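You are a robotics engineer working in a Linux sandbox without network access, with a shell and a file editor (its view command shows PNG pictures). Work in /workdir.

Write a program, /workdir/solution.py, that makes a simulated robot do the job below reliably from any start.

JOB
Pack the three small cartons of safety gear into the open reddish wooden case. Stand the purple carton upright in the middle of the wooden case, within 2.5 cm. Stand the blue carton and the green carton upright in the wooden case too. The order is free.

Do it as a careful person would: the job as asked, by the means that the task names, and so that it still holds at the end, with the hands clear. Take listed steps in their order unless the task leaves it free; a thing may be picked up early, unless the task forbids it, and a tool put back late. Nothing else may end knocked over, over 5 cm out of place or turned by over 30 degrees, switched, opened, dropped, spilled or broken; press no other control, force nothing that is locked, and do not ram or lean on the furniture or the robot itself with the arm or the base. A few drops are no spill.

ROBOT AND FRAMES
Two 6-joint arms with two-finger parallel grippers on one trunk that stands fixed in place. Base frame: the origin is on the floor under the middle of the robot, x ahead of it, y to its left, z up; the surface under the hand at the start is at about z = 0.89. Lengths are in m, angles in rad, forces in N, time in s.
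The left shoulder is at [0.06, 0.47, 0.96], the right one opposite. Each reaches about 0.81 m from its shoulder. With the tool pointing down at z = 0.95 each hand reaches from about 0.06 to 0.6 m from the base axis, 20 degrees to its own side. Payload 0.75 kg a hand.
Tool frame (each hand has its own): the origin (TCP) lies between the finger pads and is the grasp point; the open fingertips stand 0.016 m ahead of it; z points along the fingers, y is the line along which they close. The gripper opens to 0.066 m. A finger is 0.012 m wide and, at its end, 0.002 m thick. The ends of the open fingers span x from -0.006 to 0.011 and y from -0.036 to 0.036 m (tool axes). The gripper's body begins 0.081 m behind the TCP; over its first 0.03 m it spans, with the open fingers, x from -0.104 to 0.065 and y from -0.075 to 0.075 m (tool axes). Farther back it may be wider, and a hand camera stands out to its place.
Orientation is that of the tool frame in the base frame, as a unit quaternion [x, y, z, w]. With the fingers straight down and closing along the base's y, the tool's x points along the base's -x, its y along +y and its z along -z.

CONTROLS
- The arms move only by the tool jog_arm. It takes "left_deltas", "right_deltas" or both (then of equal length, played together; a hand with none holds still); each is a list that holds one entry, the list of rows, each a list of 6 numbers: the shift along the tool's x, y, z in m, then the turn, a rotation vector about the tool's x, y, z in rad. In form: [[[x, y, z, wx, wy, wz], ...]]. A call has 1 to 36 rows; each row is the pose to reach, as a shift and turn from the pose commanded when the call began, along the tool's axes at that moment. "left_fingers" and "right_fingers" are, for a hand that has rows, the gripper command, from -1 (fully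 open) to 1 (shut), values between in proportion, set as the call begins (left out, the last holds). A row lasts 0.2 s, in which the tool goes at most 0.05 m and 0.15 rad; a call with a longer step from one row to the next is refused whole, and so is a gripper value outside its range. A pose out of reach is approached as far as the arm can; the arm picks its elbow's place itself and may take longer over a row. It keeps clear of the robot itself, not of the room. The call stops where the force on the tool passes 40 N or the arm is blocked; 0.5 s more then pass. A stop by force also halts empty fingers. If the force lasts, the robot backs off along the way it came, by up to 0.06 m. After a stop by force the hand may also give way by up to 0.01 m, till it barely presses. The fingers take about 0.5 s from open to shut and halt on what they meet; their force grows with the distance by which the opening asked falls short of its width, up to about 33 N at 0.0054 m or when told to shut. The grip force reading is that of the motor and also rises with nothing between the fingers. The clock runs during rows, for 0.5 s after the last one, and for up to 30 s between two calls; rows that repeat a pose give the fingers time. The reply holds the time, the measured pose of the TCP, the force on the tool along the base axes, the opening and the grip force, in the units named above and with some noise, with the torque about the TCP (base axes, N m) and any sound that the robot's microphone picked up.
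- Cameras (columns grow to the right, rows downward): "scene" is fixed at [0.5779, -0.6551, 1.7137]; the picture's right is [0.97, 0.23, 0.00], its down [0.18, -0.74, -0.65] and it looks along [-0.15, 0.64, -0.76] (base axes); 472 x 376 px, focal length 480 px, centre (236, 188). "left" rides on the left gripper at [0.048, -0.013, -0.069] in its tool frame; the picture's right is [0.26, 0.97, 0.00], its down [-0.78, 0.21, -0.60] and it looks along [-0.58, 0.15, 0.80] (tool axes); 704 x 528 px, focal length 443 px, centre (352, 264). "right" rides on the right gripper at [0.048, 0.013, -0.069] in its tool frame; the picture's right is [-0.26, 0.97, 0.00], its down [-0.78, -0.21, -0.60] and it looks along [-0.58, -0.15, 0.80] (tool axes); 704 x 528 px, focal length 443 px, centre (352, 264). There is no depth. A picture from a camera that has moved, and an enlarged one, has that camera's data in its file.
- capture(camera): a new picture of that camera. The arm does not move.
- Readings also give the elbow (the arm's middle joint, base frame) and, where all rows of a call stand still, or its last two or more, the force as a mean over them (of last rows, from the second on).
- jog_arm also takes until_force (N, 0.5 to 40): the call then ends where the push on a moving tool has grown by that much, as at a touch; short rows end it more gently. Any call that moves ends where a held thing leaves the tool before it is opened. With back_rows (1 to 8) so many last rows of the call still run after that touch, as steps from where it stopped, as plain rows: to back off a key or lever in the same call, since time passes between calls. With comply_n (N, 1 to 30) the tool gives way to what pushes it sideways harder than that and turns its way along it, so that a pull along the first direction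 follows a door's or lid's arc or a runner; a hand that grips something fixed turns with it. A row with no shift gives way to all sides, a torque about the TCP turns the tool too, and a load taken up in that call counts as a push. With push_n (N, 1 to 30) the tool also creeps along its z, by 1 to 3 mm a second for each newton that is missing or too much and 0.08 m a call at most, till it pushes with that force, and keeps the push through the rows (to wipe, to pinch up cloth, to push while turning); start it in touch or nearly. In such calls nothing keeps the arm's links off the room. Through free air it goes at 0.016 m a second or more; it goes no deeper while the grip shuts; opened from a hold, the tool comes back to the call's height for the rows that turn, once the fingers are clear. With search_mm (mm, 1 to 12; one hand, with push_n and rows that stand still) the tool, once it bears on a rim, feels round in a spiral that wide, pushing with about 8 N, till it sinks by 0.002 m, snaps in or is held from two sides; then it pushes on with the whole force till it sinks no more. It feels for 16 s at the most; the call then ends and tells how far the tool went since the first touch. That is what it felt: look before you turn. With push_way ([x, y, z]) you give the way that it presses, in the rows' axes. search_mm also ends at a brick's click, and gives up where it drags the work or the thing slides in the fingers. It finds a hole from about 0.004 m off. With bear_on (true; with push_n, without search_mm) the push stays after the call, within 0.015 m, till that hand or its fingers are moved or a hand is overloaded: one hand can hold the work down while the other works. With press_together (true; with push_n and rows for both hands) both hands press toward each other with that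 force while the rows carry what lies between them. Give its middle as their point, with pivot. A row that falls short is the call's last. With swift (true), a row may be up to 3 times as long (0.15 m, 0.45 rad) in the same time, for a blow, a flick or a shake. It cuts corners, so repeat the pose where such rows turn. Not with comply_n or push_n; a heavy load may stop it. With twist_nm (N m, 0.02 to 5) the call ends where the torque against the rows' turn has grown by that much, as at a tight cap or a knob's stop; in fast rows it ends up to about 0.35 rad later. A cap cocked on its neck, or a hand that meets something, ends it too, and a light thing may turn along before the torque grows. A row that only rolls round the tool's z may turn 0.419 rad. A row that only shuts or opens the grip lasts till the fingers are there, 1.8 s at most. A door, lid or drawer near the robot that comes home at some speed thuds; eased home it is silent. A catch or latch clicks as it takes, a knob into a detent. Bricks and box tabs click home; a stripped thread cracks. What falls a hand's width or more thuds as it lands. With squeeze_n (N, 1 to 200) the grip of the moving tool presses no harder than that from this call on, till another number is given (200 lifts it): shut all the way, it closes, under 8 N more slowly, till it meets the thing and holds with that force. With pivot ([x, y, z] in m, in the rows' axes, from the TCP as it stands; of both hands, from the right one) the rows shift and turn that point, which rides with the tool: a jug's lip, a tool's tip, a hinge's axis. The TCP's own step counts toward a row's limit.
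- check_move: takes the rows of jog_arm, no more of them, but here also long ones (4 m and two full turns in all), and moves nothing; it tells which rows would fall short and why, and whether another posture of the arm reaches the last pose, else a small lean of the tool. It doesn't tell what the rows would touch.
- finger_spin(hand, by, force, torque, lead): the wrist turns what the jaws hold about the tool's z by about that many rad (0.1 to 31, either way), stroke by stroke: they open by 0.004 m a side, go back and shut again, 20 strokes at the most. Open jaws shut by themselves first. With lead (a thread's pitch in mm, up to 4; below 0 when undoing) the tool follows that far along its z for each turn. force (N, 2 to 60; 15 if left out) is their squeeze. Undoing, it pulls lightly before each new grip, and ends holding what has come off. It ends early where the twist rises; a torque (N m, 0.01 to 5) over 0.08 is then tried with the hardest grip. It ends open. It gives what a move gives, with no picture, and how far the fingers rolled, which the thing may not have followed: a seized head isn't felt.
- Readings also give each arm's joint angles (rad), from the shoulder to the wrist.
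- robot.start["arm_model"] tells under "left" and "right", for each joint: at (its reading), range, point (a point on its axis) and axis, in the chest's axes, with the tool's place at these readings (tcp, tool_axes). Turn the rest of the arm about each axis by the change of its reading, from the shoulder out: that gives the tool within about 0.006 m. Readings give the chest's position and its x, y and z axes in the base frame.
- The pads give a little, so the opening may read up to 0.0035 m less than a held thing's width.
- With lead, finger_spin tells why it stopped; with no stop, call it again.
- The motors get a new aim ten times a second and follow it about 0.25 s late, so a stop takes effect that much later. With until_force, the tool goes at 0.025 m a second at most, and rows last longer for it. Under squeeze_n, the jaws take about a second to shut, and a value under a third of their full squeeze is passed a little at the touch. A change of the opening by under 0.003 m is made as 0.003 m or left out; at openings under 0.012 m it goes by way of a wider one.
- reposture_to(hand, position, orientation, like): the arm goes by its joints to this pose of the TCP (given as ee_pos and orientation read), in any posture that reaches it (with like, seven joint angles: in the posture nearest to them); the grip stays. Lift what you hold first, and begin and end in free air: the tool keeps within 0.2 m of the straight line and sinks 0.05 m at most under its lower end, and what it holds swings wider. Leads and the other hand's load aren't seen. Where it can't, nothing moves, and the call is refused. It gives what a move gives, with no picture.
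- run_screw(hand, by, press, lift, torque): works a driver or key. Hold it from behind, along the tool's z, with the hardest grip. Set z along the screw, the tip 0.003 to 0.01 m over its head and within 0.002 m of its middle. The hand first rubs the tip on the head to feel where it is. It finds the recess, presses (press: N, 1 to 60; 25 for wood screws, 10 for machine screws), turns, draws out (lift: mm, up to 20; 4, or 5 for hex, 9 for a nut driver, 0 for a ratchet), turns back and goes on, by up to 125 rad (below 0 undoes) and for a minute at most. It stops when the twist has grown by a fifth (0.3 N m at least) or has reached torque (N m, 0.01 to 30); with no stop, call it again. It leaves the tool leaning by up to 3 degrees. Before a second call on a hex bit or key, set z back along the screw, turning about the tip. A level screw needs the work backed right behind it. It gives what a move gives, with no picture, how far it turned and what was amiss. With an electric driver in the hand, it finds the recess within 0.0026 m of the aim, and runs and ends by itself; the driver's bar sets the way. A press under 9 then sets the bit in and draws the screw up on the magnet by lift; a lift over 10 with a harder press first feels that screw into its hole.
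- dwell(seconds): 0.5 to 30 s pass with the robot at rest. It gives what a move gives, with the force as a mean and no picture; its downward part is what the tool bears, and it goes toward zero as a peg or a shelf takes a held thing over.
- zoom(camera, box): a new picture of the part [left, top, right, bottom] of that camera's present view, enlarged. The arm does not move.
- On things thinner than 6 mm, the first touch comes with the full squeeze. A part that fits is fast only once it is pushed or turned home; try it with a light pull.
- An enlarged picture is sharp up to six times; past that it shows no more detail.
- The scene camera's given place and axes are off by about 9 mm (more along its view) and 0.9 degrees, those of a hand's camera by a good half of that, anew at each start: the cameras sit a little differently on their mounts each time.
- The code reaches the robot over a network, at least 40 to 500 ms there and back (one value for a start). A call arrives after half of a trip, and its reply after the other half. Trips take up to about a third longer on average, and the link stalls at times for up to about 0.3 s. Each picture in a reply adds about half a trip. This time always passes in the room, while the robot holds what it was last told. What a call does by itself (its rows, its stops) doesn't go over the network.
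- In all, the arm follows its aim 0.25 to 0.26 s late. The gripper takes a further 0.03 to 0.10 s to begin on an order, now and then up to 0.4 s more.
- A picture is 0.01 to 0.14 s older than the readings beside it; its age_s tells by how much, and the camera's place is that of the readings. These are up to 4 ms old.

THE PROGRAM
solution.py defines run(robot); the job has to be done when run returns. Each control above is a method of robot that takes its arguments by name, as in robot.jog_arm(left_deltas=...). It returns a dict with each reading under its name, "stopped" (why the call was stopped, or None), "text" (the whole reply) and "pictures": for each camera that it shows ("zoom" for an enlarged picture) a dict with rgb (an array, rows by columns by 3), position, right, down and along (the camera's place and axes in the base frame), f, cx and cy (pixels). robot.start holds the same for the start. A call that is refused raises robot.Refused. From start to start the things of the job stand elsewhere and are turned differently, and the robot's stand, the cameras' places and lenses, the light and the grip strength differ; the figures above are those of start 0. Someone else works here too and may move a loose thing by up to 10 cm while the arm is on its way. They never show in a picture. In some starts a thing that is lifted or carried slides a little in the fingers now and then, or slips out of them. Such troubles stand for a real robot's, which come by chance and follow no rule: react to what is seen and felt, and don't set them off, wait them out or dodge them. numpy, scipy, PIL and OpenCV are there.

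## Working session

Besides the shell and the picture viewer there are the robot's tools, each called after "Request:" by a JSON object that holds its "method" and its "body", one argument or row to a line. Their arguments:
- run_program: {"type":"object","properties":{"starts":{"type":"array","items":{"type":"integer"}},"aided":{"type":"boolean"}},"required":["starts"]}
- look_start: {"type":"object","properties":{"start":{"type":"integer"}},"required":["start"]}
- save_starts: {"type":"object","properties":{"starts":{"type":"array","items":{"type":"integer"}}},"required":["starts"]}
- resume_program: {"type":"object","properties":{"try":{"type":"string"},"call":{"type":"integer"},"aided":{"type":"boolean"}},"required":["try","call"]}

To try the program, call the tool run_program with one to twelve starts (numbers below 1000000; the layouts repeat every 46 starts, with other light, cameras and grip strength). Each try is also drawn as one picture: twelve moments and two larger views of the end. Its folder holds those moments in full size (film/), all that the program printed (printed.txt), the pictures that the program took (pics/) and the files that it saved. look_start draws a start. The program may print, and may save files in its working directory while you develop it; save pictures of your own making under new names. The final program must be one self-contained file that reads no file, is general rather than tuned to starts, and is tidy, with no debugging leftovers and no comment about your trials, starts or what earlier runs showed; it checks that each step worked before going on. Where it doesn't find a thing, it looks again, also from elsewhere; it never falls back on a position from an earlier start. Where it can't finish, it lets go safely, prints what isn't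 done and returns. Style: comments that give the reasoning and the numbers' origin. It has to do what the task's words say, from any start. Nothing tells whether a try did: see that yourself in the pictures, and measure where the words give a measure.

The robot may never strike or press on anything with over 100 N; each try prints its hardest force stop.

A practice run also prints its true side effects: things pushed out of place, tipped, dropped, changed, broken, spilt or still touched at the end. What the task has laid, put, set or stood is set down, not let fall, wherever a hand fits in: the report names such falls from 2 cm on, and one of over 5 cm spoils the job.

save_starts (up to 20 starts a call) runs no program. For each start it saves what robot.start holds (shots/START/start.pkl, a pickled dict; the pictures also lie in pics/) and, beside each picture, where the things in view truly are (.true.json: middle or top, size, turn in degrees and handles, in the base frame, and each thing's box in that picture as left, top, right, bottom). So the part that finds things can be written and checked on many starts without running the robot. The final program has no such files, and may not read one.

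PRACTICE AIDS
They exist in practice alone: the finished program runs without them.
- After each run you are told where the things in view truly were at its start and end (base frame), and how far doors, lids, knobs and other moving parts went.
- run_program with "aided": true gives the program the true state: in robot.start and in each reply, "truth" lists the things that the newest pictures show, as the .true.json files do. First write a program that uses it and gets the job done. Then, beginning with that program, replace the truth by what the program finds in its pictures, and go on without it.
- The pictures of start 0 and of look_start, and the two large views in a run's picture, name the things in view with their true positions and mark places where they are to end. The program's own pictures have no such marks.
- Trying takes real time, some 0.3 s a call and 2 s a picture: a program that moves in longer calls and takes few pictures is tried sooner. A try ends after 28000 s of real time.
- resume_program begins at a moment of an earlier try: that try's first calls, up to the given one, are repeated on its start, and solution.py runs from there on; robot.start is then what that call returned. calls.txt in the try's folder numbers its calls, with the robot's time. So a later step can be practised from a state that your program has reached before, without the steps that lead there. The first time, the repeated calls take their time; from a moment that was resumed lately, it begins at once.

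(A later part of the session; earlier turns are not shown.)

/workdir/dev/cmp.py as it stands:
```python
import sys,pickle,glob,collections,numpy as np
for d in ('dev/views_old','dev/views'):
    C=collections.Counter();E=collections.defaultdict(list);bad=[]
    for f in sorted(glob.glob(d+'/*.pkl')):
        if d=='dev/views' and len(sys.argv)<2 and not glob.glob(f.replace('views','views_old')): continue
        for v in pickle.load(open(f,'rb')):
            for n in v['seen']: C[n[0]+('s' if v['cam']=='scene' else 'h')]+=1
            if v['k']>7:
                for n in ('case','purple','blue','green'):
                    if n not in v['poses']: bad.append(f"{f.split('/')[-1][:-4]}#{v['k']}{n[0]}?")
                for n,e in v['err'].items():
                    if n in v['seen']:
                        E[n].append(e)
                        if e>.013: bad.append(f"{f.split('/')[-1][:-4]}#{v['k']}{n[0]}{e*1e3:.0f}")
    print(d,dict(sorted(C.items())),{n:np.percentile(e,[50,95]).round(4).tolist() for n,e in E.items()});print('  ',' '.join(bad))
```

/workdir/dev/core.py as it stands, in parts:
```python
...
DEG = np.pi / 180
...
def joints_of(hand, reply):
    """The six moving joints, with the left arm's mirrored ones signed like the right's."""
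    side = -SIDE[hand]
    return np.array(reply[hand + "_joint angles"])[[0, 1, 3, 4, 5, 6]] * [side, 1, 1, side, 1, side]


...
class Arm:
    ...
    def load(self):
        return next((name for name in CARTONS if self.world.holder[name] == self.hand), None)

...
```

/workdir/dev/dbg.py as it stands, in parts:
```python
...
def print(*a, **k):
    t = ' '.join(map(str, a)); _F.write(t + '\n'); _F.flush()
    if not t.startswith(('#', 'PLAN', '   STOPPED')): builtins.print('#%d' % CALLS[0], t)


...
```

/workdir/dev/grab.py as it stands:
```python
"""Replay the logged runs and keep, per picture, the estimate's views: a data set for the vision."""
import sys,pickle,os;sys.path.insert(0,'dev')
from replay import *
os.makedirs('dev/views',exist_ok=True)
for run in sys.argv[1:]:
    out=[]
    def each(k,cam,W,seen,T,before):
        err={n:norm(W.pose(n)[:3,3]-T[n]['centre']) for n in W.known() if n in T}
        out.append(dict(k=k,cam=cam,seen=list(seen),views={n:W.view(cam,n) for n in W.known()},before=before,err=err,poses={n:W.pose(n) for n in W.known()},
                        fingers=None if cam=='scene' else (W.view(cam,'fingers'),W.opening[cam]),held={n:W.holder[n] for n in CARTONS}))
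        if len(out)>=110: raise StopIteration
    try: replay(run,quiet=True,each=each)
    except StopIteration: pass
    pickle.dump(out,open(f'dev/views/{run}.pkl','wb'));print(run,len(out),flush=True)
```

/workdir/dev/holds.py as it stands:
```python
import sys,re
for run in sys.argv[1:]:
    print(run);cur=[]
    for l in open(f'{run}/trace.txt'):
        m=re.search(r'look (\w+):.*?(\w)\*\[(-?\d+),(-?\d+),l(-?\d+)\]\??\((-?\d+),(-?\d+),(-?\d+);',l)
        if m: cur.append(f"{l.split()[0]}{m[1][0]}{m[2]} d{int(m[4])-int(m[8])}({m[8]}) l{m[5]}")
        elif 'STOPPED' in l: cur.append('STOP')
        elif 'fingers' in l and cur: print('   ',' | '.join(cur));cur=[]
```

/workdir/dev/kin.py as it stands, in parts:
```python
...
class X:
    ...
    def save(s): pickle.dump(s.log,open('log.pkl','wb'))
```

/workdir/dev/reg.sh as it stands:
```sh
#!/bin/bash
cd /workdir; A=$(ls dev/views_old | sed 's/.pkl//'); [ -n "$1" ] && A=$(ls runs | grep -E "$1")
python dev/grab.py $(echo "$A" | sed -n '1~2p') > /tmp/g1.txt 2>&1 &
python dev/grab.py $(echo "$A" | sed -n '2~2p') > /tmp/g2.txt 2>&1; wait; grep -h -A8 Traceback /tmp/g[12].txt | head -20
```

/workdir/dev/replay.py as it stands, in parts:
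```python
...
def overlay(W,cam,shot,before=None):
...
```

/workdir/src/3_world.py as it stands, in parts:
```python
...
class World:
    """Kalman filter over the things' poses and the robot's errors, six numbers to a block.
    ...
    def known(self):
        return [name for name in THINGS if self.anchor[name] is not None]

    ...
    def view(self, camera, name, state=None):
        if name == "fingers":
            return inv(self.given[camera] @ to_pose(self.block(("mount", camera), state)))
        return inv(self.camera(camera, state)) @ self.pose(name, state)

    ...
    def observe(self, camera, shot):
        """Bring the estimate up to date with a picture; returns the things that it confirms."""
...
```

```bash
cd /workdir && time bash dev/reg.sh && python dev/cmp.py
```

```text
dev/views_old {'bh': 823, 'bs': 604, 'ch': 792, 'cs': 652, 'gh': 658, 'gs': 666, 'ph': 898, 'ps': 664} {'purple': [0.0049, 0.0086], 'blue': [0.0048, 0.0096], 'case': [0.0055, 0.0093], 'green': [0.0045, 0.0079]}
   009_start0#21p14 009_start0#21b825 009_start2#57b? 009_start4#77b? 010_start11#79p? 011_start18#158b? 011_start27#91c36 011_start27#94c36 011_start27#127c36 011_start27#132c37 011_start27#135c37 011_start27#155c37 011_start27#173c37 011_start27#181c36 011_start27#191c37 011_start9#68g26
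dev/views {'bh': 819, 'bs': 670, 'ch': 848, 'cs': 677, 'gh': 680, 'gs': 670, 'ph': 910, 'ps': 668} {'blue': [0.0048, 0.0098], 'case': [0.0054, 0.0085], 'purple': [0.0049, 0.0083], 'green': [0.0044, 0.0075]}
   009_start0#21p14 009_start0#152b? 009_start2#57b? 010_start11#79p? 011_start18#158b? 011_start24#107b13
real	2m42.305s
user	4m37.949s
sys	0m20.075s
```

```bash
cd /workdir && cat > dev/ov.py <<'EOF'
import sys,pickle;sys.path.insert(0,'dev')
from replay import *
ims=[]
for s in map(int,sys.argv[1:]):
    d=pickle.load(open(f'shots/{s}/start.pkl','rb'));W=World(d);row=[]
    for c in ('scene','left','right'):
        before={x:W.view(c,x) for x in W.known()};print(W.observe(c,d['pictures'][c]));row.append(overlay(W,c,d['pictures'][c],before))
    ims.append(np.hstack(row));print(W.red)
Image.fromarray(np.vstack(ims)).save('dev/a.png')
EOF
python dev/ov.py 34
```

```text
['case', 'blue']
['case']
['case', 'blue']
{'scene': np.float32(0.9926788), 'right': np.float32(0.96861327), 'left': np.float32(1.0136919)}
```

View /workdir/dev/a.png

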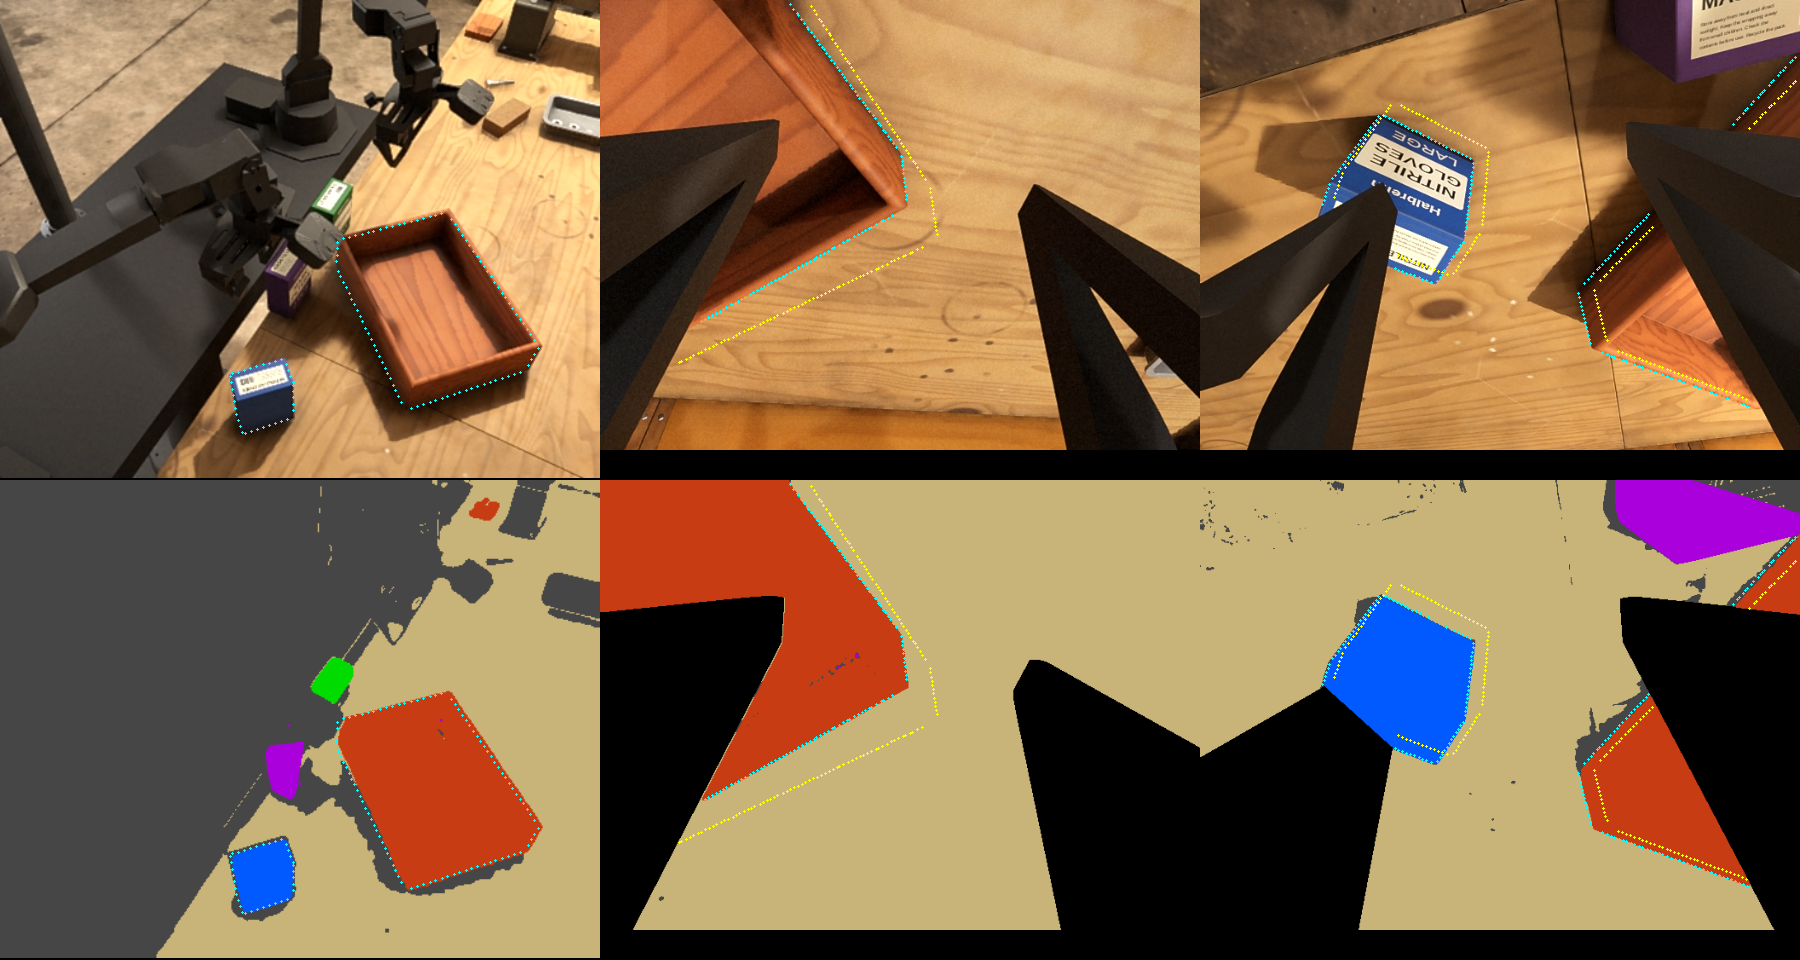

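```bash
cd /workdir && grep -n -v " look " runs/011_start23/trace.txt | cut -c1-170 | sed -n 1,110p
```

```text
4:#2   l t5 n60 to [ 280  380 1150] miss [ 2.2 -0.2 -0.2] 0.5deg F[ 9 -2  8] open 65.9 q4 84
5:#4   r t10 n60 to [ 280 -380 1150] miss [ 1.1  0.1 -1.3] 0.7deg F[8 2 8] open 65.9 q4 84
9:PLAN blue right lean 75 d20 b15 to (-35,-90) cost 0.0/7.5 1.5s
10:#8   r t17 n60 to [ 310 -123 1070] miss [ 0.9 -2.8 -1.6] 0.3deg F[ -5 -11  -6] open 65.9 q4 68
11:#9   r t18 fingers 66 -> 65.9 force 0.1
14:#12   r t22 n60 to [ 399  -84 1069] miss [-0.6  1.3 -3.7] 1.0deg F[ 1 -1  6] open 65.9 q4 37
17:#15   r t24 n1 to [ 399  -84 1065] miss [ 4.8 -4.4 -2.4] 0.6deg F[0 1 5] open 65.9 q4 37
18:#16   r t25 n1 to [ 399  -84 1065] miss [ 1.7 -1.   1.6] 0.4deg F[ 1  1 -9] open 65.9 q4 37
19:#17   r t27 n10 to [ 399  -84 1025] miss [-1.5  2.1  0.1] 0.4deg F[1 0 7] open 65.9 q4 39 nl
21:#19   r t29 fingers 66 -> 65.9 force 0.1
22:#20   r t32 n12 to [398 -84 970] miss [ 1.  -0.5 -0.8] 0.2deg F[0 2 6] open 65.9 q4 44 nl
24:#22   r t35 fingers 0 -> 38.5 force 13.7
25:#23   r t38 n30 to [ 400  -85 1112] miss [ 1.1 -0.2 -1.5] 0.4deg F[ 1  3 -8] open 38.5 q4 36
29:PLAN blue right lean 75 d23 b13 to (-198,-43) cost 0.0/0.0 1.4s
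30:#27   r t44 n60 to [ 444   17 1104] miss [-11.1 -19.3   1.5] 38.7deg F[-11  -8   4] open 38.5 q4 0
34:#31   r t49 n1 to [ 444   17 1105] miss [ -3.4 -25.3  -2.1] 38.9deg F[ 1  2 -1] open 38.5 q4 -1
35:#32   r t52 n1 to [ 444   17 1105] miss [ -3.4 -25.3  -2.1] 39.1deg F[ 0 -1  0] open 38.5 q4 -1
36:#33   r t55 n1 to [ 444   17 1105] miss [ -3.4 -25.3  -2.1] 39.1deg F[-1 -2  0] open 38.5 q4 -1
37:#34   r t58 n1 to [ 444   17 1105] miss [ -3.6 -25.5  -3. ] 39.1deg F[-1 -1  0] open 38.5 q4 -1
38:Trying anew: the right hand does not get to its place
42:PLAN blue right lean 75 d22 b13 to (-199,-43) cost 0.0/0.0 1.5s
43:#38   r t62 n60 to [ 444   17 1104] miss [ -2.6 -25.6  -2.6] 39.2deg F[-1 -1  0] open 38.5 q4 -1
47:#42   r t67 n1 to [ 444   17 1101] miss [ -0.2 -27.3  -0.2] 40.1deg F[ 0 -3  1] open 38.5 q4 0
48:#43   r t70 n1 to [ 444   17 1101] miss [ -1.2 -26.5  -0.2] 40.0deg F[ 0 -1  1] open 38.5 q4 0
49:#44   r t73 n1 to [ 444   17 1101] miss [ -0.9 -26.7  -0.1] 40.1deg F[-2 -2  1] open 38.5 q4 0
50:#45   r t76 n1 to [ 444   17 1101] miss [ -0.9 -26.7  -0.1] 40.1deg F[ 0 -2  1] open 38.5 q4 0
51:Trying anew: the right hand does not get to its place
55:PLAN blue right lean 75 d22 b13 to (-198,-43) cost 0.0/0.0 1.3s
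56:#49   r t80 n60 to [ 444   17 1104] miss [  0.4 -26.8  -2. ] 40.4deg F[4 1 0] open 38.5 q4 1
60:#53   r t85 n1 to [ 444   17 1102] miss [ -2.5 -24.8  -0.7] 40.1deg F[5 3 3] open 38.5 q4 3
61:#54   r t88 n1 to [ 444   17 1102] miss [ -2.8 -24.9  -1.6] 40.0deg F[2 2 3] open 38.5 q4 3
62:#55   r t91 n1 to [ 444   17 1102] miss [ -3.  -25.1  -2.5] 40.0deg F[2 1 3] open 38.5 q4 3
63:#56   r t94 n1 to [ 444   17 1102] miss [ -2.8 -25.1  -2.2] 40.0deg F[2 0 2] open 38.5 q4 3
64:Trying anew: the right hand does not get to its place
68:PLAN blue right lean 75 d22 b13 to (-198,-43) cost 0.0/0.0 1.3s
69:#60   r t98 n60 to [ 444   17 1104] miss [ -2.3 -25.   -4.5] 40.0deg F[0 0 2] open 38.5 q4 3
73:#64   r t103 n1 to [ 444   17 1099] miss [ -3.1 -25.4  -1.6] 39.7deg F[2 2 4] open 38.5 q4 4
74:#65   r t106 n1 to [ 444   17 1099] miss [ -3.3 -25.6  -2.5] 39.6deg F[1 1 3] open 38.5 q4 4
75:#66   r t109 n1 to [ 444   17 1099] miss [ -2.3 -26.5  -2.7] 39.8deg F[0 1 2] open 38.5 q4 5
76:#67   r t112 n1 to [ 444   17 1099] miss [ -2.3 -26.5  -2.7] 39.8deg F[0 0 2] open 38.5 q4 5
77:Trying anew: the right hand does not get to its place
78:#68   r t113 n3 to [ 442  -10 1105] miss [ 1.2 -0.7 -9.2] 1.2deg F[6 2 2] open 38.5 q4 5
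79:#69   r t114 n3 to [ 443  -11 1105] miss [ -0.9  -0.1 -11.1] 0.5deg F[8 5 0] open 38.5 q4 5
80:#70   r t115 n4 to [ 442  -11 1105] miss [ -1.1  -0.2 -11.7] 0.7deg F[ 4  5 -2] open 38.5 q4 5
81:Trying anew: the right hand does not get clear
82:#71   r t116 n4 to [ 441  -11 1105] miss [ -0.4   0.  -12.3] 0.4deg F[ 5  3 -3] open 38.5 q4 5
83:#72   r t117 n4 to [ 441  -11 1105] miss [ -0.9   0.7 -12.5] 0.2deg F[ 4  5 -1] open 38.5 q4 5
84:#73   r t118 n4 to [ 440  -10 1105] miss [ -0.9   0.1 -14. ] 0.5deg F[ 4  4 -4] open 38.5 q4 5
85:Trying anew: the right hand does not get clear
86:#74   r t120 n4 to [ 439  -10 1105] miss [ -1.4   0.6 -15.6] 0.4deg F[ 0  2 -4] open 38.5 q4 5
87:#75   r t120 n5 to [ 438   -9 1105] miss [ -1.1   0.4 -17.1] 0.5deg F[-1 -1 -3] open 38.5 q4 5
88:#76   r t122 n5 to [ 437   -9 1106] miss [ -1.6   0.9 -17.5] 0.5deg F[ 0  1 -3] open 38.5 q4 5
89:Trying anew: the right hand does not get clear
90:#77   r t123 n5 to [ 435   -8 1106] miss [ -0.7   1.  -16.7] 0.4deg F[ 0  1 -2] open 38.5 q4 5
91:#78   r t124 n5 to [ 434   -7 1106] miss [ -1.6   1.6 -15.9] 0.5deg F[ 0 -1 -3] open 38.5 q4 5
92:#79   r t125 n5 to [ 433   -6 1106] miss [ -2.    1.5 -15.5] 0.3deg F[ 2 -1 -2] open 38.5 q4 6
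93:Trying anew: the right hand does not get clear
94:#80   r t126 n5 to [ 431   -4 1106] miss [ -1.4   1.2 -15.2] 0.3deg F[ 1 -1 -2] open 38.5 q4 6
95:#81   r t127 n5 to [ 429   -3 1106] miss [  4.1  -5.2 -15.5] 2.2deg F[ 3  1 -4] open 38.5 q4 8
96:#82   r t128 n5 to [ 433   -8 1106] miss [  0.7  -0.8 -15.7] 0.7deg F[ 2  0 -4] open 38.5 q4 9
97:Trying anew: the right hand does not get clear
98:#83   r t129 n5 to [ 434   -9 1106] miss [  0.4  -0.9 -16. ] 0.9deg F[ 0 -3 -4] open 38.5 q4 10
99:#84   r t130 n5 to [ 434  -10 1107] miss [ -1.    0.8 -15.4] 0.5deg F[ 0 -2 -4] open 38.5 q4 10
100:#85   r t131 n5 to [ 433   -9 1107] miss [ -1.6   0.7 -15.5] 0.9deg F[ 1 -2 -4] open 38.5 q4 11
101:Trying anew: the right hand does not get clear
102:#86   r t132 n5 to [ 432   -8 1107] miss [ -0.7  -0.1 -16. ] 0.9deg F[ 1 -3 -5] open 38.5 q4 12
103:#87   r t133 n5 to [ 431   -8 1107] miss [ -0.6  -0.2 -14.5] 0.7deg F[ 0 -4 -5] open 38.5 q4 13
104:#88   r t134 n4 to [ 430   -8 1108] miss [ -0.6   0.1 -14.1] 0.8deg F[-1 -3 -5] open 38.5 q4 14
105:Trying anew: the right hand does not get clear
106:#89   r t135 n4 to [ 430   -8 1108] miss [ -1.3  -0.1 -15.4] 0.8deg F[ 1 -4 -6] open 38.5 q4 15
107:#90   r t136 n5 to [ 429   -8 1109] miss [ -0.8   0.3 -15. ] 0.7deg F[-2 -4 -5] open 38.5 q4 16
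108:#91   r t138 n5 to [ 428   -8 1109] miss [ -0.1  -0.5 -15.1] 0.9deg F[-2 -4 -6] open 38.5 q4 16
109:Trying anew: the right hand does not get clear
110:#92   r t138 n5 to [ 428   -9 1109] miss [  0.8  -2.  -16.1] 1.2deg F[-1 -4 -6] open 38.5 q4 18
111:#93   r t140 n5 to [ 428  -11 1110] miss [  0.3  -1.3 -17. ] 1.0deg F[ 1 -2 -7] open 38.5 q4 19
112:#94   r t141 n5 to [ 429  -12 1110] miss [  0.6  -2.6 -16.3] 1.5deg F[ 0 -3 -6] open 38.5 q4 20
113:Trying anew: the right hand does not get clear
114:#95   r t142 n5 to [ 429  -15 1111] miss [ -0.4  -2.1 -17.4] 1.6deg F[-1 -4 -8] open 38.5 q4 22
115:#96   r t143 n5 to [ 429  -17 1112] miss [  0.2  -1.1 -16.9] 1.0deg F[-1 -3 -8] open 38.5 q4 23
116:#97   r t144 n5 to [ 429  -18 1112] miss [  0.2  -2.9 -17.1] 1.8deg F[-1 -4 -7] open 38.5 q4 25
117:Trying anew: the right hand does not get clear
118:#98   r t145 n5 to [ 429  -21 1113] miss [ -0.2  -2.  -15.9] 1.6deg F[-1 -5 -8] open 38.5 q4 28
119:#99   r t146 n5 to [ 429  -23 1114] miss [ -0.4  -2.  -16.9] 1.3deg F[ 0 -4 -7] open 38.5 q4 29
120:#100   r t147 n5 to [ 429  -25 1114] miss [  0.2  -3.6 -18.2] 1.6deg F[-2 -3 -7] open 38.5 q4 31
121:Trying anew: the right hand does not get clear
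122:#101   r t148 n5 to [ 429  -28 1115] miss [  0.6  -4.2 -18.5] 1.9deg F[-1 -3 -8] open 38.5 q4 33
123:#102   r t149 n5 to [ 429  -33 1115] miss [ -0.7  -3.5 -18.7] 1.9deg F[-2 -3 -9] open 38.5 q4 36
124:#103   r t150 n5 to [ 429  -36 1116] miss [ -0.5  -3.8 -18.7] 2.0deg F[-2 -4 -8] open 38.5 q4 38
125:Trying anew: the right hand does not get clear
126:#104   r t151 n5 to [ 428  -40 1117] miss [ -1.5  -4.4 -16.9] 2.1deg F[-1 -2 -7] open 38.5 q4 41
127:#105   r t152 n5 to [ 427  -44 1117] miss [ -1.2  -2.9 -15.6] 1.8deg F[-2 -5 -8] open 38.5 q4 43
128:#106   r t153 n5 to [ 425  -47 1118] miss [ -2.1  -3.8 -17.4] 2.0deg F[-1 -5 -7] open 38.5 q4 45
129:Trying anew: the right hand does not get clear
130:#107   r t154 n5 to [ 423  -51 1118] miss [ -1.7  -4.4 -19.1] 2.0deg F[ 0 -3 -8] open 38.5 q4 47
131:#108   r t155 n5 to [ 422  -55 1119] miss [ -2.9  -4.6 -18.7] 2.2deg F[-1 -4 -9] open 38.5 q4 50
132:#109   r t156 n5 to [ 419  -60 1119] miss [ -3.5  -4.8 -16.3] 2.4deg F[-2 -5 -8] open 38.5 q4 54
133:Trying anew: the right hand does not get clear
134:#110   r t157 n5 to [ 415  -65 1119] miss [ -3.3  -3.3 -15.3] 1.7deg F[-2 -4 -9] open 38.5 q4 56
135:#111   r t158 n5 to [ 412  -68 1119] miss [ -4.8  -3.9 -14.3] 2.2deg F[-2 -7 -9] open 38.5 q4 59
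136:#112   r t160 n4 to [ 407  -72 1119] miss [  1.6   4.4 -42.7] 4.4deg F[ -7 -15  -7] open 38.5 q4 61
137:Trying anew: the right hand does not get clear
138:#113   r t161 n10 to [ 409  -68 1119] miss [ -3.1  -1.1 -25.7] 2.6deg F[ -9 -16  -9] open 38.5 q4 68
139:#114   r t162 n7 to [ 406  -69 1118] miss [ -2.9  -2.3 -25.4] 2.7deg F[-10 -16  -9] open 38.5 q4 71
140:#115   r t164 n7 to [ 403  -71 1118] miss [ -2.4  -3.2 -24.7] 2.5deg F[ -8 -18 -10] open 38.5 q4 75
141:Trying anew: the right hand does not get clear
142:#116   r t165 n6 to [ 400  -74 1118] miss [ -2.9  -2.3 -25. ] 2.8deg F[-10 -17 -10] open 38.5 q4 79
143:#117   r t166 n6 to [ 397  -76 1118] miss [ -2.6  -2.8 -24.1] 2.4deg F[-11 -18 -10] open 38.5 q4 82
144:#118   r t167 n6 to [ 395  -79 1118] miss [ -2.7  -3.7 -23.8] 2.7deg F[-11 -18 -11] open 38.5 q4 86
145:Trying anew: the right hand does not get clear
146:#119   r t168 n6 to [ 392  -83 1117] miss [ -3.3  -3.2 -22.6] 2.3deg F[-11 -18 -10] open 38.5 q4 89
```

```bash
cd /workdir && cat > dev/keys.py <<'EOF'
import sys,pickle,glob,collections,re;sys.path.insert(0,'dev')
from core import *
np.set_printoptions(precision=0,suppress=True,linewidth=190)
C=collections.Counter()
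for f in sorted(glob.glob('runs/01[01]_*/log.pkl')):
    L=pickle.load(open(f,'rb'));n=0
    for k,(c,a,r) in enumerate(L):
        for key in r:
            C[key]+=1
            if 'out of reach' in key and n<3:
                n+=1;h='left' if 'left' in key else 'right';print(f[5:-8],k,c,key[:20],'|',str(r[key])[:150],'| q',joints_of(h,r)/DEG)
print(C)
EOF
python dev/keys.py
```

```text
011_start23 27 jog_arm right hand out of re | row 8 (row 8: the arm can't take that pose from this posture; short by 0.007 m and 0.052 rad) | q [  51.   11.   95. -108.    0.  109.]
011_start23 38 jog_arm right hand out of re | row 1 (row 1: the arm can't take that pose from this posture; short by 0.003 m and 0.122 rad) | q [  50.   11.   95. -104.   -1.  105.]
011_start23 49 jog_arm right hand out of re | row 1 (row 1: the arm can't take that pose from this posture; short by 0.004 m and 0.122 rad) | q [  50.   11.   95. -110.    1.  110.]
011_start27 229 jog_arm left hand out of rea | row 9 (row 9: joint 4, 6 at its end (1 is at the shoulder); short by 0.018 m and 0.105 rad) | q [ -29.   21.   81. -158.   -3.  159.]
011_start27 236 jog_arm left hand out of rea | row 1 (row 1: the arm can't take that pose from this posture; short by 0.035 m and 0.14 rad) | q [ -29.   21.   80. -167.   -3.  167.]
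011_start27 247 jog_arm left hand out of rea | row 1 (row 1: joint 4, 6 at its end (1 is at the shoulder); short by 0.029 m and 0.105 rad) | q [ -30.   21.   80. -170.   -6.  171.]
Counter({'stopped': 4712, 'text': 4712, 'truth': 4712, 'pictures': 4712, 't': 2472, 'left_ee_pos': 2472, 'left_orientation': 2472, 'left_ft_force': 2472, 'left_wrist_torque': 2472, 'left_opening': 2472, 'left_grip_force': 2472, 'left_joint angles': 2472, 'left_elbow': 2472, 'right_ee_pos': 2472, 'right_orientation': 2472, 'right_ft_force': 2472, 'right_wrist_torque': 2472, 'right_opening': 2472, 'right_grip_force': 2472, 'right_joint angles': 2472, 'right_elbow': 2472, 'chest position': 2472, 'chest axes': 2472, "left joints allow a turn about the tool's z of": 1542, 'taken': 1427, "right joints allow a turn about the tool's z of": 794, 'stops so far': 570, 'left_mean force': 505, 'right_mean force': 505, '1.41 times; it has an f, cx and cy of its own': 128, '1.38 times; it has an f, cx and cy of its own': 65, '1.25 times; it has an f, cx and cy of its own': 31, '1.44 times; it has an f, cx and cy of its own': 30, '1.45 times; it has an f, cx and cy of its own': 29, 'left hand out of reach, approached as far as the arm can': 26, 'arm_model': 24, '1.34 times; it has an f, cx and cy of its own': 23, '1.19 times; it has an f, cx and cy of its own': 20, '1.40 times; it has an f, cx and cy of its own': 19, 'stopped in row 1 (left hand)': 18, '1.15 times; it has an f, cx and cy of its own': 17, '1.89 times; it has an f, cx and cy of its own': 16, '1.36 times; it has an f, cx and cy of its own': 15, '1.64 times; it has an f, cx and cy of its own': 14, '1.24 times; it has an f, cx and cy of its own': 13, '1.97 times; it has an f, cx and cy of its own': 13, '1.43 times; it has an f, cx and cy of its own':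 13, '1.30 times; it has an f, cx and cy of its own': 13, '1.29 times; it has an f, cx and cy of its own': 12, 'right hand out of reach, approached as far as the arm can': 12, '1.55 times; it has an f, cx and cy of its own': 10, '1.35 times; it has an f, cx and cy of its own': 10, 'stopped in row 11 (left hand)': 10, '1.31 times; it has an f, cx and cy of its own': 10, '1.51 times; it has an f, cx and cy of its own': 10, '1.33 times; it has an f, cx and cy of its own': 10, '1.07 times; it has an f, cx and cy of its own': 10, '1.92 times; it has an f, cx and cy of its own': 9, '1.17 times; it has an f, cx and cy of its own': 9, '2.01 times; it has an f, cx and cy of its own': 9, '1.22 times; it has an f, cx and cy of its own': 9, '1.66 times; it has an f, cx and cy of its own': 8, '1.67 times; it has an f, cx and cy of its own': 8, 'stopped in row 3 (left hand)': 8, '1.79 times; it has an f, cx and cy of its own': 8, '1.32 times; it has an f, cx and cy of its own': 8, '1.23 times; it has an f, cx and cy of its own': 7, '1.26 times; it has an f, cx and cy of its own': 7, '1.49 times; it has an f, cx and cy of its own': 7, '1.84 times; it has an f, cx and cy of its own': 6, 'stopped in row 10 (left hand)': 6, '2.14 times; it has an f, cx and cy of its own': 6, '1.83 times; it has an f, cx and cy of its own': 6, '1.82 times; it has an f, cx and cy of its own': 6, '1.96 times; it has an f, cx and cy of its own': 6, '2.03 times; it has an f, cx and cy of its own': 6, '1.87 times; it has an f, cx and cy of its own': 6, '1.39 times; it has an f, cx and cy of its own': 6, '1.60 times; it has an f, cx and cy of its own': 5, 'stopped in row 12 (left hand)': 5, '2.08 times; it has an f, cx and cy of its own': 5, '1.78 times; it has an f, cx and cy of its own': 5, '1.85 times; it has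 an f, cx and cy of its own': 5, '1.00 times; it has an f, cx and cy of its own': 5, '1.13 times; it has an f, cx and cy of its own': 5, '1.14 times; it has an f, cx and cy of its own': 5, '1.28 times; it has an f, cx and cy of its own': 5, '1.20 times; it has an f, cx and cy of its own': 4, '1.63 times; it has an f, cx and cy of its own': 4, '2.52 times; it has an f, cx and cy of its own': 4, 'stopped in row 4 (left hand)': 4, 'stopped in row 2 (left hand)': 4, '1.42 times; it has an f, cx and cy of its own': 4, '1.61 times; it has an f, cx and cy of its own': 4, '1.27 times; it has an f, cx and cy of its own': 4, 'stopped in row 5 (left hand)': 4, '1.69 times; it has an f, cx and cy of its own': 3, '2.12 times; it has an f, cx and cy of its own': 3, '1.77 times; it has an f, cx and cy of its own': 3, '1.74 times; it has an f, cx and cy of its own': 3, 'stopped in row 9 (left hand)': 3, '1.80 times; it has an f, cx and cy of its own': 3, '1.21 times; it has an f, cx and cy of its own': 3, 'stopped in row 3 (right hand)': 3, '1.37 times; it has an f, cx and cy of its own': 3, '1.68 times; it has an f, cx and cy of its own': 3, '1.10 times; it has an f, cx and cy of its own': 2, '1.90 times; it has an f, cx and cy of its own': 2, '2.05 times; it has an f, cx and cy of its own': 2, 'stopped in row 13 (left hand)': 2, '2.07 times; it has an f, cx and cy of its own': 2, '2.48 times; it has an f, cx and cy of its own': 2, '1.98 times; it has an f, cx and cy of its own': 2, '2.69 times; it has an f, cx and cy of its own': 2, '1.16 times; it has an f, cx and cy of its own': 2, '2.00 times; it has an f, cx and cy of its own': 2, 'stopped in row 7 (left hand)': 2, '2.31 times; it has an f, cx and cy of its own': 2, '1.81 times; it has an f, cx and cy of its own': 2, '1.58 times;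 it has an f, cx and cy of its own': 2, '1.62 times; it has an f, cx and cy of its own': 2, 'heard': 2, '1.54 times; it has an f, cx and cy of its own': 2, '1.01 times; it has an f, cx and cy of its own': 1, '2.10 times; it has an f, cx and cy of its own': 1, '1.73 times; it has an f, cx and cy of its own': 1, '1.95 times; it has an f, cx and cy of its own': 1, '2.15 times; it has an f, cx and cy of its own': 1, '2.17 times; it has an f, cx and cy of its own': 1, '2.46 times; it has an f, cx and cy of its own': 1, '1.06 times; it has an f, cx and cy of its own': 1, '1.48 times; it has an f, cx and cy of its own': 1, '1.47 times; it has an f, cx and cy of its own': 1, 'stopped in row 15 (right hand)': 1, '1.86 times; it has an f, cx and cy of its own': 1, '1.72 times; it has an f, cx and cy of its own': 1, '2.25 times; it has an f, cx and cy of its own': 1, '1.76 times; it has an f, cx and cy of its own': 1, '1.99 times; it has an f, cx and cy of its own': 1, '1.50 times; it has an f, cx and cy of its own': 1, '3.16 times; it has an f, cx and cy of its own': 1, '1.08 times; it has an f, cx and cy of its own': 1, 'stopped in row 4 (right hand)': 1, '1.65 times; it has an f, cx and cy of its own': 1, '1.52 times; it has an f, cx and cy of its own': 1, '2.32 times; it has an f, cx and cy of its own': 1, '2.44 times; it has an f, cx and cy of its own': 1, '2.43 times; it has an f, cx and cy of its own': 1, '1.53 times; it has an f, cx and cy of its own': 1, '1.18 times; it has an f, cx and cy of its own': 1, '1.12 times; it has an f, cx and cy of its own': 1, '1.75 times; it has an f, cx and cy of its own': 1, '2.27 times; it has an f, cx and cy of its own': 1, '2.22 times; it has an f, cx and cy of its own': 1})
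```

```bash
cd /workdir && grep -H -E "left the fingers|has slid|gone from|did not get" runs/*/printed.txt | cut -c1-150; ls runs/011_start6; cat runs/011_start6/printed.txt | head -30; python dev/holds.py runs/011_start6 | cut -c1-400
```

```text
runs/007_start0/printed.txt:Trying anew, because a thing is gone from its place
runs/008_start0/printed.txt:RESULT purple 10 0.02 a thing is gone from its place
runs/008_start0/printed.txt:RESULT purple 10 0.008 a thing is gone from its place
runs/008_start0/printed.txt:RESULT purple 14 0.02 a thing is gone from its place
runs/008_start0/printed.txt:RESULT purple 16 0.02 a thing is gone from its place
runs/008_start0/printed.txt:RESULT green 200 0.02 the fingers did not get the green carton
runs/010_start16/printed.txt:#22 The purple carton has slid by 0.027 m; it is set down to be taken anew.
runs/010_start6/printed.txt:#22 The purple carton has slid by 0.030 m; it is set down to be taken anew.
runs/011_start9/printed.txt:#99 The blue carton has slid by 0.020 m; it is set down to be taken anew.
calls.txt
film
film.png
log.pkl
pics
printed.txt
solution.py
trace.txt
#104 Trying anew: the left arm was stopped in row 11 (left hand): the held thing left the tool; the commanded pose is now the measured one
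#111 Not done: green not packed.
runs/011_start6
    #23lp d42(-0) l60 | #24sP d42(-1) l59 | #25rp d42(-1) l59 | #27lP d41(-0) l60 | #28sP d41(0) l60 | #29rP d41(0) l60 | #32lP d37(1) l63 | #33sp d37(1) l63 | #34rp d37(1) l63
    #59lB d22(0) l60 | #60sb d22(0) l60 | #61rB d23(-0) l60 | #64lB d20(-1) l60 | #65sB d19(-0) l60 | #66rB d21(1) l60 | #69lB d23(2) l61 | #70sB d22(2) l61 | #71rB d21(1) l61
    #101rg d21(-0) l75 | #102sG d20(2) l71 | #103lG d21(2) l72 | STOP
```

```bash
cd /workdir && python - <<'EOF'
import pickle,glob
for f in sorted(glob.glob('runs/0*/log.pkl')):
    try: L=pickle.load(open(f,'rb'))
    except Exception as e: print(f,e);continue
    for k,e in enumerate(L):
        r=e[-1]
        if isinstance(r,dict) and 'heard' in r: print(f,k,r['heard'],r['stopped'])
EOF
grep -v " look " runs/011_start6/trace.txt | tail -32 | cut -c1-150
```

```text
runs/008_start0/log.pkl 248 crack None
runs/008_start5/log.pkl 316 crack None
runs/011_start23/log.pkl 170 crack stopped in row 4 (right hand): the force on the tool passed its limit at 46 N (the readings are from after the stop); the commanded pose is now the measured one
runs/011_start6/log.pkl 104 thud stopped in row 11 (left hand): the held thing left the tool; the commanded pose is now the measured one
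#67   r t79 n1 to [ 628 -145 1108] miss [ 1.1 -0.8  0.1] 0.5deg F[-20 -18  -6] open 38.4 q4 58
#68   r t82 n22 to [ 628 -145 1003] miss [-0.8  1.6 -0.1] 0.5deg F[4 3 4] open 38.4 q4 59 nl
#72   r t84 n1 to [ 628 -145 1003] miss [ 0.2  1.2 -1.9] 0.5deg F[4 5 5] open 38.4 q4 59
#73   r t85 n4 to [ 628 -145  990] miss [-0.2  0.1  1.8] 0.3deg F[4 3 6] open 38.4 q4 58 nl
#74   r t86 n1 to [ 628 -145  984] miss [0.5 0.6 2.5] 0.4deg F[2 3 5] open 38.4 q4 57 nl
#75   r t87 n1 to [ 628 -145  977] miss [-0.1 -0.1  1.2] 0.2deg F[-1 -2  5] open 38.4 q4 57 nl
#76   r t88 n1 to [ 628 -145  970] miss [0.2 0.8 7.6] 0.8deg F[2 2 8] open 38.4 q4 57 nl
#77   r t89 n1 to [ 628 -145  976] miss [-0.5  0.3  1.5] 0.3deg F[-10 -12   1] open 38.4 q4 57 nl
#78   r t91 fingers 55 -> 54.4 force 0.0
#79   r t92 n15 to [ 627 -144 1046] miss [-2.3  1.4 -5.5] 1.6deg F[ 7  6 -5] open 54.4 q4 62
#80   r t94 n60 to [ 508 -122 1070] miss [ 0.1 -0.4  0.5] 0.5deg F[ 1  0 -8] open 54.4 q4 81
PLAN green left lean 75 d20 b15 to (35,-90) cost 0.2/6.3 0.5s
#83   r t99 n60 to [ 280 -380 1150] miss [ 2.1  0.  -2.9] 0.6deg F[9 2 6] open 54.4 q4 83
#84   r t101 fingers 66 -> 65.6 force 0.1
#85   l t104 n60 to [ 207   98 1070] miss [ 0.2  1.2 -3.8] 0.9deg F[-3 12 -7] open 66.0 q4 63
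#86   l t105 fingers 66 -> 66.0 force 0.0
#89   l t108 n60 to [ 272   25 1069] miss [-1.6 -1.4 -1.4] 0.8deg F[1 0 5] open 66.0 q4 27
#92   l t110 n1 to [ 272   25 1066] miss [ 4.5  1.5 -0.4] 0.4deg F[ 1 -2  6] open 66.0 q4 27
#93   l t110 n1 to [ 272   25 1066] miss [1.2 0.2 0.4] 0.6deg F[ 1 -2 -7] open 66.0 q4 28
#94   l t112 n10 to [ 272   25 1025] miss [ 0.1  0.7 -1. ] 0.3deg F[ 2 -1  8] open 66.0 q4 31 nl
#96   l t114 fingers 66 -> 66.0 force 0.1
#97   l t116 n12 to [272  25 970] miss [-0.   0.5 -0.3] 0.2deg F[ 0 -2  7] open 66.0 q4 39 nl
#99   l t119 fingers 0 -> 38.8 force 14.4
#100   l t121 n30 to [ 273   28 1112] miss [ 1.1  1.6 -1.5] 0.2deg F[ 1 -3 -9] open 38.8 q4 25
PLAN green left lean 72 d23 b19 to (35,-90) cost 0.0/8.2 0.1s
   STOPPED stopped in row 11 (left hand): the held thing left the tool; the commanded pose is now the measured one
Trying anew: the left arm was stopped in row 11 (left hand): the held thing left the tool; the commanded pose is now the measured one
#105   l t128 fingers 55 -> 54.8 force 0.0
#107   l t133 n60 to [ 280  380 1150] miss [-0.2 -2.  -0.8] 0.2deg F[ 7 -2  5] open 54.8 q4 83
#108   l t134 fingers 66 -> 65.6 force 0.1
PLAN none
Not done: green not packed.
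```

```bash
cd /workdir && cat dev/col.py | sed -n 1,14p; (python dev/t9.py $(seq 0 22) > /tmp/a.txt & python dev/t9.py $(seq 23 45) > /tmp/b.txt; wait); cat /tmp/a.txt /tmp/b.txt
```

```text
import sys;sys.path.insert(0,'dev')
from kin import *
import json,cv2
from scipy.optimize import least_squares
import itertools
NAMES={'box of mask filters':'purple','box of nitrile gloves':'blue','box of lens wipes':'green','cherry box':'case'}
def truth(s):
    o={}
    for c in ('scene','left','right'):
        for x in json.load(open(f'shots/{s}/pics/000_{c}.true.json'))['things']:
            if x['name'] in NAMES and 'centre' in x: o[NAMES[x['name']]]=x
    return o
SG=np.array(list(itertools.product((-.5,.5),repeat=3)))
def corners(x): return (SG*x['size'])@rz(np.radians(x['yaw'])).T+x['centre']
0 20.0 pR l60 d40 b-0 (0,0) 0.0/0.5 | bR l40 d40 b-0 (-35,75) 0.0/3.9 | gR l40 d10 b15 (55,75) 0.0/4.3 2.5s
1 12.4 pL l40 d30 b15 (0,0) 0.6/0.3 | bL l60 d30 b-0 (35,75) 0.2/2.7 | gL l30 d30 b15 (35,-75) 0.0/1.1 2.5s
2 36.0 pR l60 d10 b15 (0,0) 14.4/2.4 | bR l40 d30 b15 (35,75) 0.2/1.4 | gL l40 d20 b-0 (35,-75) 0.8/1.4 2.8s
3 7.6 pL l30 d40 b-0 (-0,0) 1.2/0.0 | bL l40 d40 b-0 (35,-75) 0.1/2.1 | gL l30 d40 b-0 (-35,75) 0.0/2.1 3.6s
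4 30.1 pR l50 d20 b-0 (0,0) 1.7/0.3 | gL l0 d40 b-0 (-378,-175) 0.0/0.0 STAGE | gR l40 d40 b-0 (-35,-75) 0.0/3.6 | bR l30 d10 b15 (55,-75) 0.0/4.4 6.5s
5 8.7 pR l30 d40 b-0 (0,0) 0.0/0.0 | bR l40 d40 b-0 (-35,75) 0.0/1.6 | gR l60 d30 b-0 (35,-75) 0.2/2.4 3.2s
6 28.7 pR l60 d30 b15 (0,-0) 0.0/3.9 | gR l60 d20 b15 (35,-75) 0.0/2.1 | bR l50 d20 b-0 (-55,-75) 0.0/8.8 3.2s
7 21.5 pR l50 d30 b15 (0,0) 0.1/0.9 | gL l75 d20 b15 (35,-75) 0.0/5.0 | bR l40 d30 b15 (35,75) 0.2/2.8 4.0s
8 no case
9 no case
10 14.8 pL l50 d20 b15 (0,0) 0.0/0.8 | gL l40 d30 b15 (-35,75) 0.5/1.4 | bL l50 d30 b15 (-35,-75) 0.0/1.5 2.0s
11 15.4 gL l30 d40 b-0 (0,-75) 0.0/0.5 | pL l50 d20 b15 (0,0) 4.2/1.3 | bL l30 d40 b15 (35,75) 0.6/1.9 3.1s
12 6.7 pR l15 d40 b-0 (0,0) 0.0/0.0 | bR l30 d40 b-0 (35,-75) 0.0/2.0 | gR l50 d30 b-0 (-35,75) 0.1/1.6 4.6s
13 7.7 pL l40 d40 b-0 (0,0) 0.2/0.0 | gL l15 d40 b15 (-35,-75) 0.0/2.1 | bR l30 d40 b15 (35,75) 0.0/2.1 5.0s
14 18.7 pL l40 d40 b-0 (0,0) 0.0/0.7 | bR l30 d40 b-0 (-274,-195) 0.0/0.1 STAGE | bL l60 d30 b-0 (-35,-75) 0.0/2.5 | gL l30 d40 b15 (-35,75) 0.0/2.4 3.5s
15 14.0 pL l15 d40 b-0 (0,-0) 0.1/0.0 | gL l30 d40 b-0 (-35,75) 0.1/2.1 | bL l75 d20 b15 (35,-90) 1.8/2.3 5.7s
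16 25.4 pR l50 d40 b-0 (0,0) 0.0/0.2 | bR l30 d40 b-0 (-35,75) 0.0/2.8 | gL l15 d40 b-0 (304,139) 0.0/0.0 STAGE | gR l50 d20 b-0 (55,75) 0.1/8.4 5.4s
17 6.4 pR l30 d40 b-0 (0,0) 0.0/0.1 | gR l40 d30 b-0 (-35,-75) 0.0/0.9 | bR l30 d30 b15 (-35,75) 0.0/1.1 3.1s
18 32.5 pL l40 d40 b-0 (-0,0) 0.0/0.0 | gL l30 d40 b-0 (35,-75) 0.0/3.5 | bR l75 d30 b15 (162,-202) 2.6/0.1 STAGE | bL l15 d10 b15 (-55,-75) 0.0/4.4 4.3s
19 no case
20 20.4 pL l60 d40 b-0 (0,0) 0.2/1.0 | bL l40 d40 b-0 (35,75) 0.0/3.8 | gL l30 d10 b15 (-55,75) 0.0/4.7 3.4s
21 no case
22 13.4 pL l60 d30 b-0 (0,0) 0.1/1.3 | bR l40 d40 b-0 (-35,-75) 0.4/2.1 | gL l50 d30 b15 (35,75) 0.0/2.6 2.9s
23 17.4 pL l40 d40 b-0 (-0,-0) 0.1/0.0 | gL l30 d40 b-0 (35,75) 0.0/2.8 | bR l75 d20 b15 (-35,-90) 0.0/6.0 4.9s
24 32.0 pL l0 d40 b-0 (232,-168) 0.1/0.3 STAGE | pL l40 d40 b-0 (0,0) 0.0/0.0 | bR l15 d40 b-0 (257,-64) 0.0/0.0 STAGE | bL l30 d40 b-0 (-35,-75) 0.3/3.5 | gL l15 d10 b15 (55,-75) 0.0/4.1 6.7s
25 25.7 pR l30 d40 b-0 (0,0) 0.1/0.1 | bR l15 d40 b-0 (35,75) 0.0/2.8 | gL l40 d40 b15 (320,143) 0.0/0.2 STAGE | gR l60 d30 b15 (-35,75) 0.2/8.8 5.8s
26 13.7 bR l50 d30 b-0 (-35,-75) 0.0/3.1 | pL l40 d30 b15 (0,0) 0.0/1.7 | gL l40 d30 b15 (-35,75) 0.0/1.8 3.9s
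27 27.5 pL l50 d20 b15 (-0,0) 3.1/1.0 | gL l40 d30 b15 (35,75) 0.4/1.6 | bR l30 d40 b-0 (-45,305) 0.0/0.0 STAGE | bL l60 d30 b15 (35,-75) 0.1/2.2 3.4s
28 21.6 pR l50 d40 b-0 (0,0) 0.4/0.8 | bR l40 d30 b15 (-35,-75) 0.0/2.2 | gL l75 d20 b15 (-35,90) 0.0/7.2 3.2s
29 13.7 pR l50 d30 b15 (0,0) 0.0/0.8 | bR l40 d30 b15 (35,-75) 0.0/2.4 | gL l50 d30 b-0 (-35,75) 0.0/2.8 3.4s
30 31.8 gL l50 d20 b15 (35,-75) 10.5/0.7 | pL l0 d40 b-0 (239,137) 0.1/0.1 STAGE | pR l50 d40 b-0 (-0,0) 0.0/2.2 | bR l40 d40 b-0 (-35,75) 0.1/3.6 3.9s
31 13.8 pL l50 d40 b-0 (0,-0) 0.2/0.4 | bL l50 d30 b15 (35,75) 0.9/3.4 | gL l30 d40 b15 (35,-75) 0.0/3.0 2.5s
32 16.7 gL l30 d30 b-0 (-35,75) 0.0/1.3 | pR l50 d20 b15 (0,0) 2.3/2.4 | bR l40 d30 b15 (-35,-75) 0.0/2.0 2.8s
33 19.2 pL l50 d40 b-0 (0,0) 0.0/1.4 | bL l50 d30 b-0 (-35,75) 0.0/2.3 | gL l40 d20 b-0 (55,75) 0.0/7.9 3.7s
34 7.4 pL l15 d40 b-0 (-0,0) 0.0/0.0 | gL l15 d40 b15 (35,-75) 0.5/1.5 | bR l40 d30 b15 (35,75) 0.6/1.3 5.0s
35 30.8 pR l75 d20 b15 (-0,0) 0.0/5.3 | bR l50 d30 b15 (-35,-75) 2.3/2.6 | gL l60 d20 b15 (-35,90) 0.1/4.7 3.2s
36 30.9 pL l60 d40 b15 (0,0) 0.0/6.3 | gL l60 d20 b15 (-35,-75) 0.0/2.2 | bL l60 d20 b15 (55,-75) 0.0/7.8 3.1s
37 no case
38 8.9 pL l30 d40 b-0 (0,-0) 0.0/0.0 | gL l30 d40 b-0 (-35,-75) 0.6/2.1 | bR l50 d30 b-0 (35,75) 0.1/2.8 4.1s
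39 13.7 gL l40 d30 b-0 (35,-75) 0.0/2.5 | pR l40 d30 b15 (0,0) 0.9/1.9 | bR l40 d30 b15 (35,75) 0.0/1.8 2.9s
40 28.8 pR l60 d30 b-0 (-0,0) 0.2/0.9 | gL l0 d40 b-0 (257,346) 0.0/0.0 STAGE | gR l50 d30 b-0 (35,75) 0.1/3.1 | bR l40 d20 b-0 (-55,75) 0.0/8.5 5.1s
41 35.4 pL l60 d40 b15 (13,0) 10.0/3.1 | bR l40 d40 b15 (0,75) 0.1/2.3 | gL l75 d20 b15 (35,-75) 0.0/3.1 2.9s
42 24.3 pR l40 d40 b15 (0,0) 0.7/0.2 | bR l30 d40 b-0 (-35,-75) 0.0/2.2 | gL l30 d40 b-0 (-151,-246) 0.0/0.1 STAGE | gR l30 d20 b-0 (55,-75) 0.0/7.9 4.5s
43 no case
44 15.0 pR l30 d40 b-0 (0,0) 0.0/0.1 | gR l15 d40 b-0 (-35,-75) 0.1/2.8 | bR l15 d20 b-0 (55,-75) 0.0/8.5 4.0s
45 18.2 pL l40 d20 b-0 (0,0) 3.3/0.0 | gL l50 d30 b15 (35,-75) 0.6/2.8 | bR l40 d30 b-0 (-35,75) 0.0/3.0 4.1s
```

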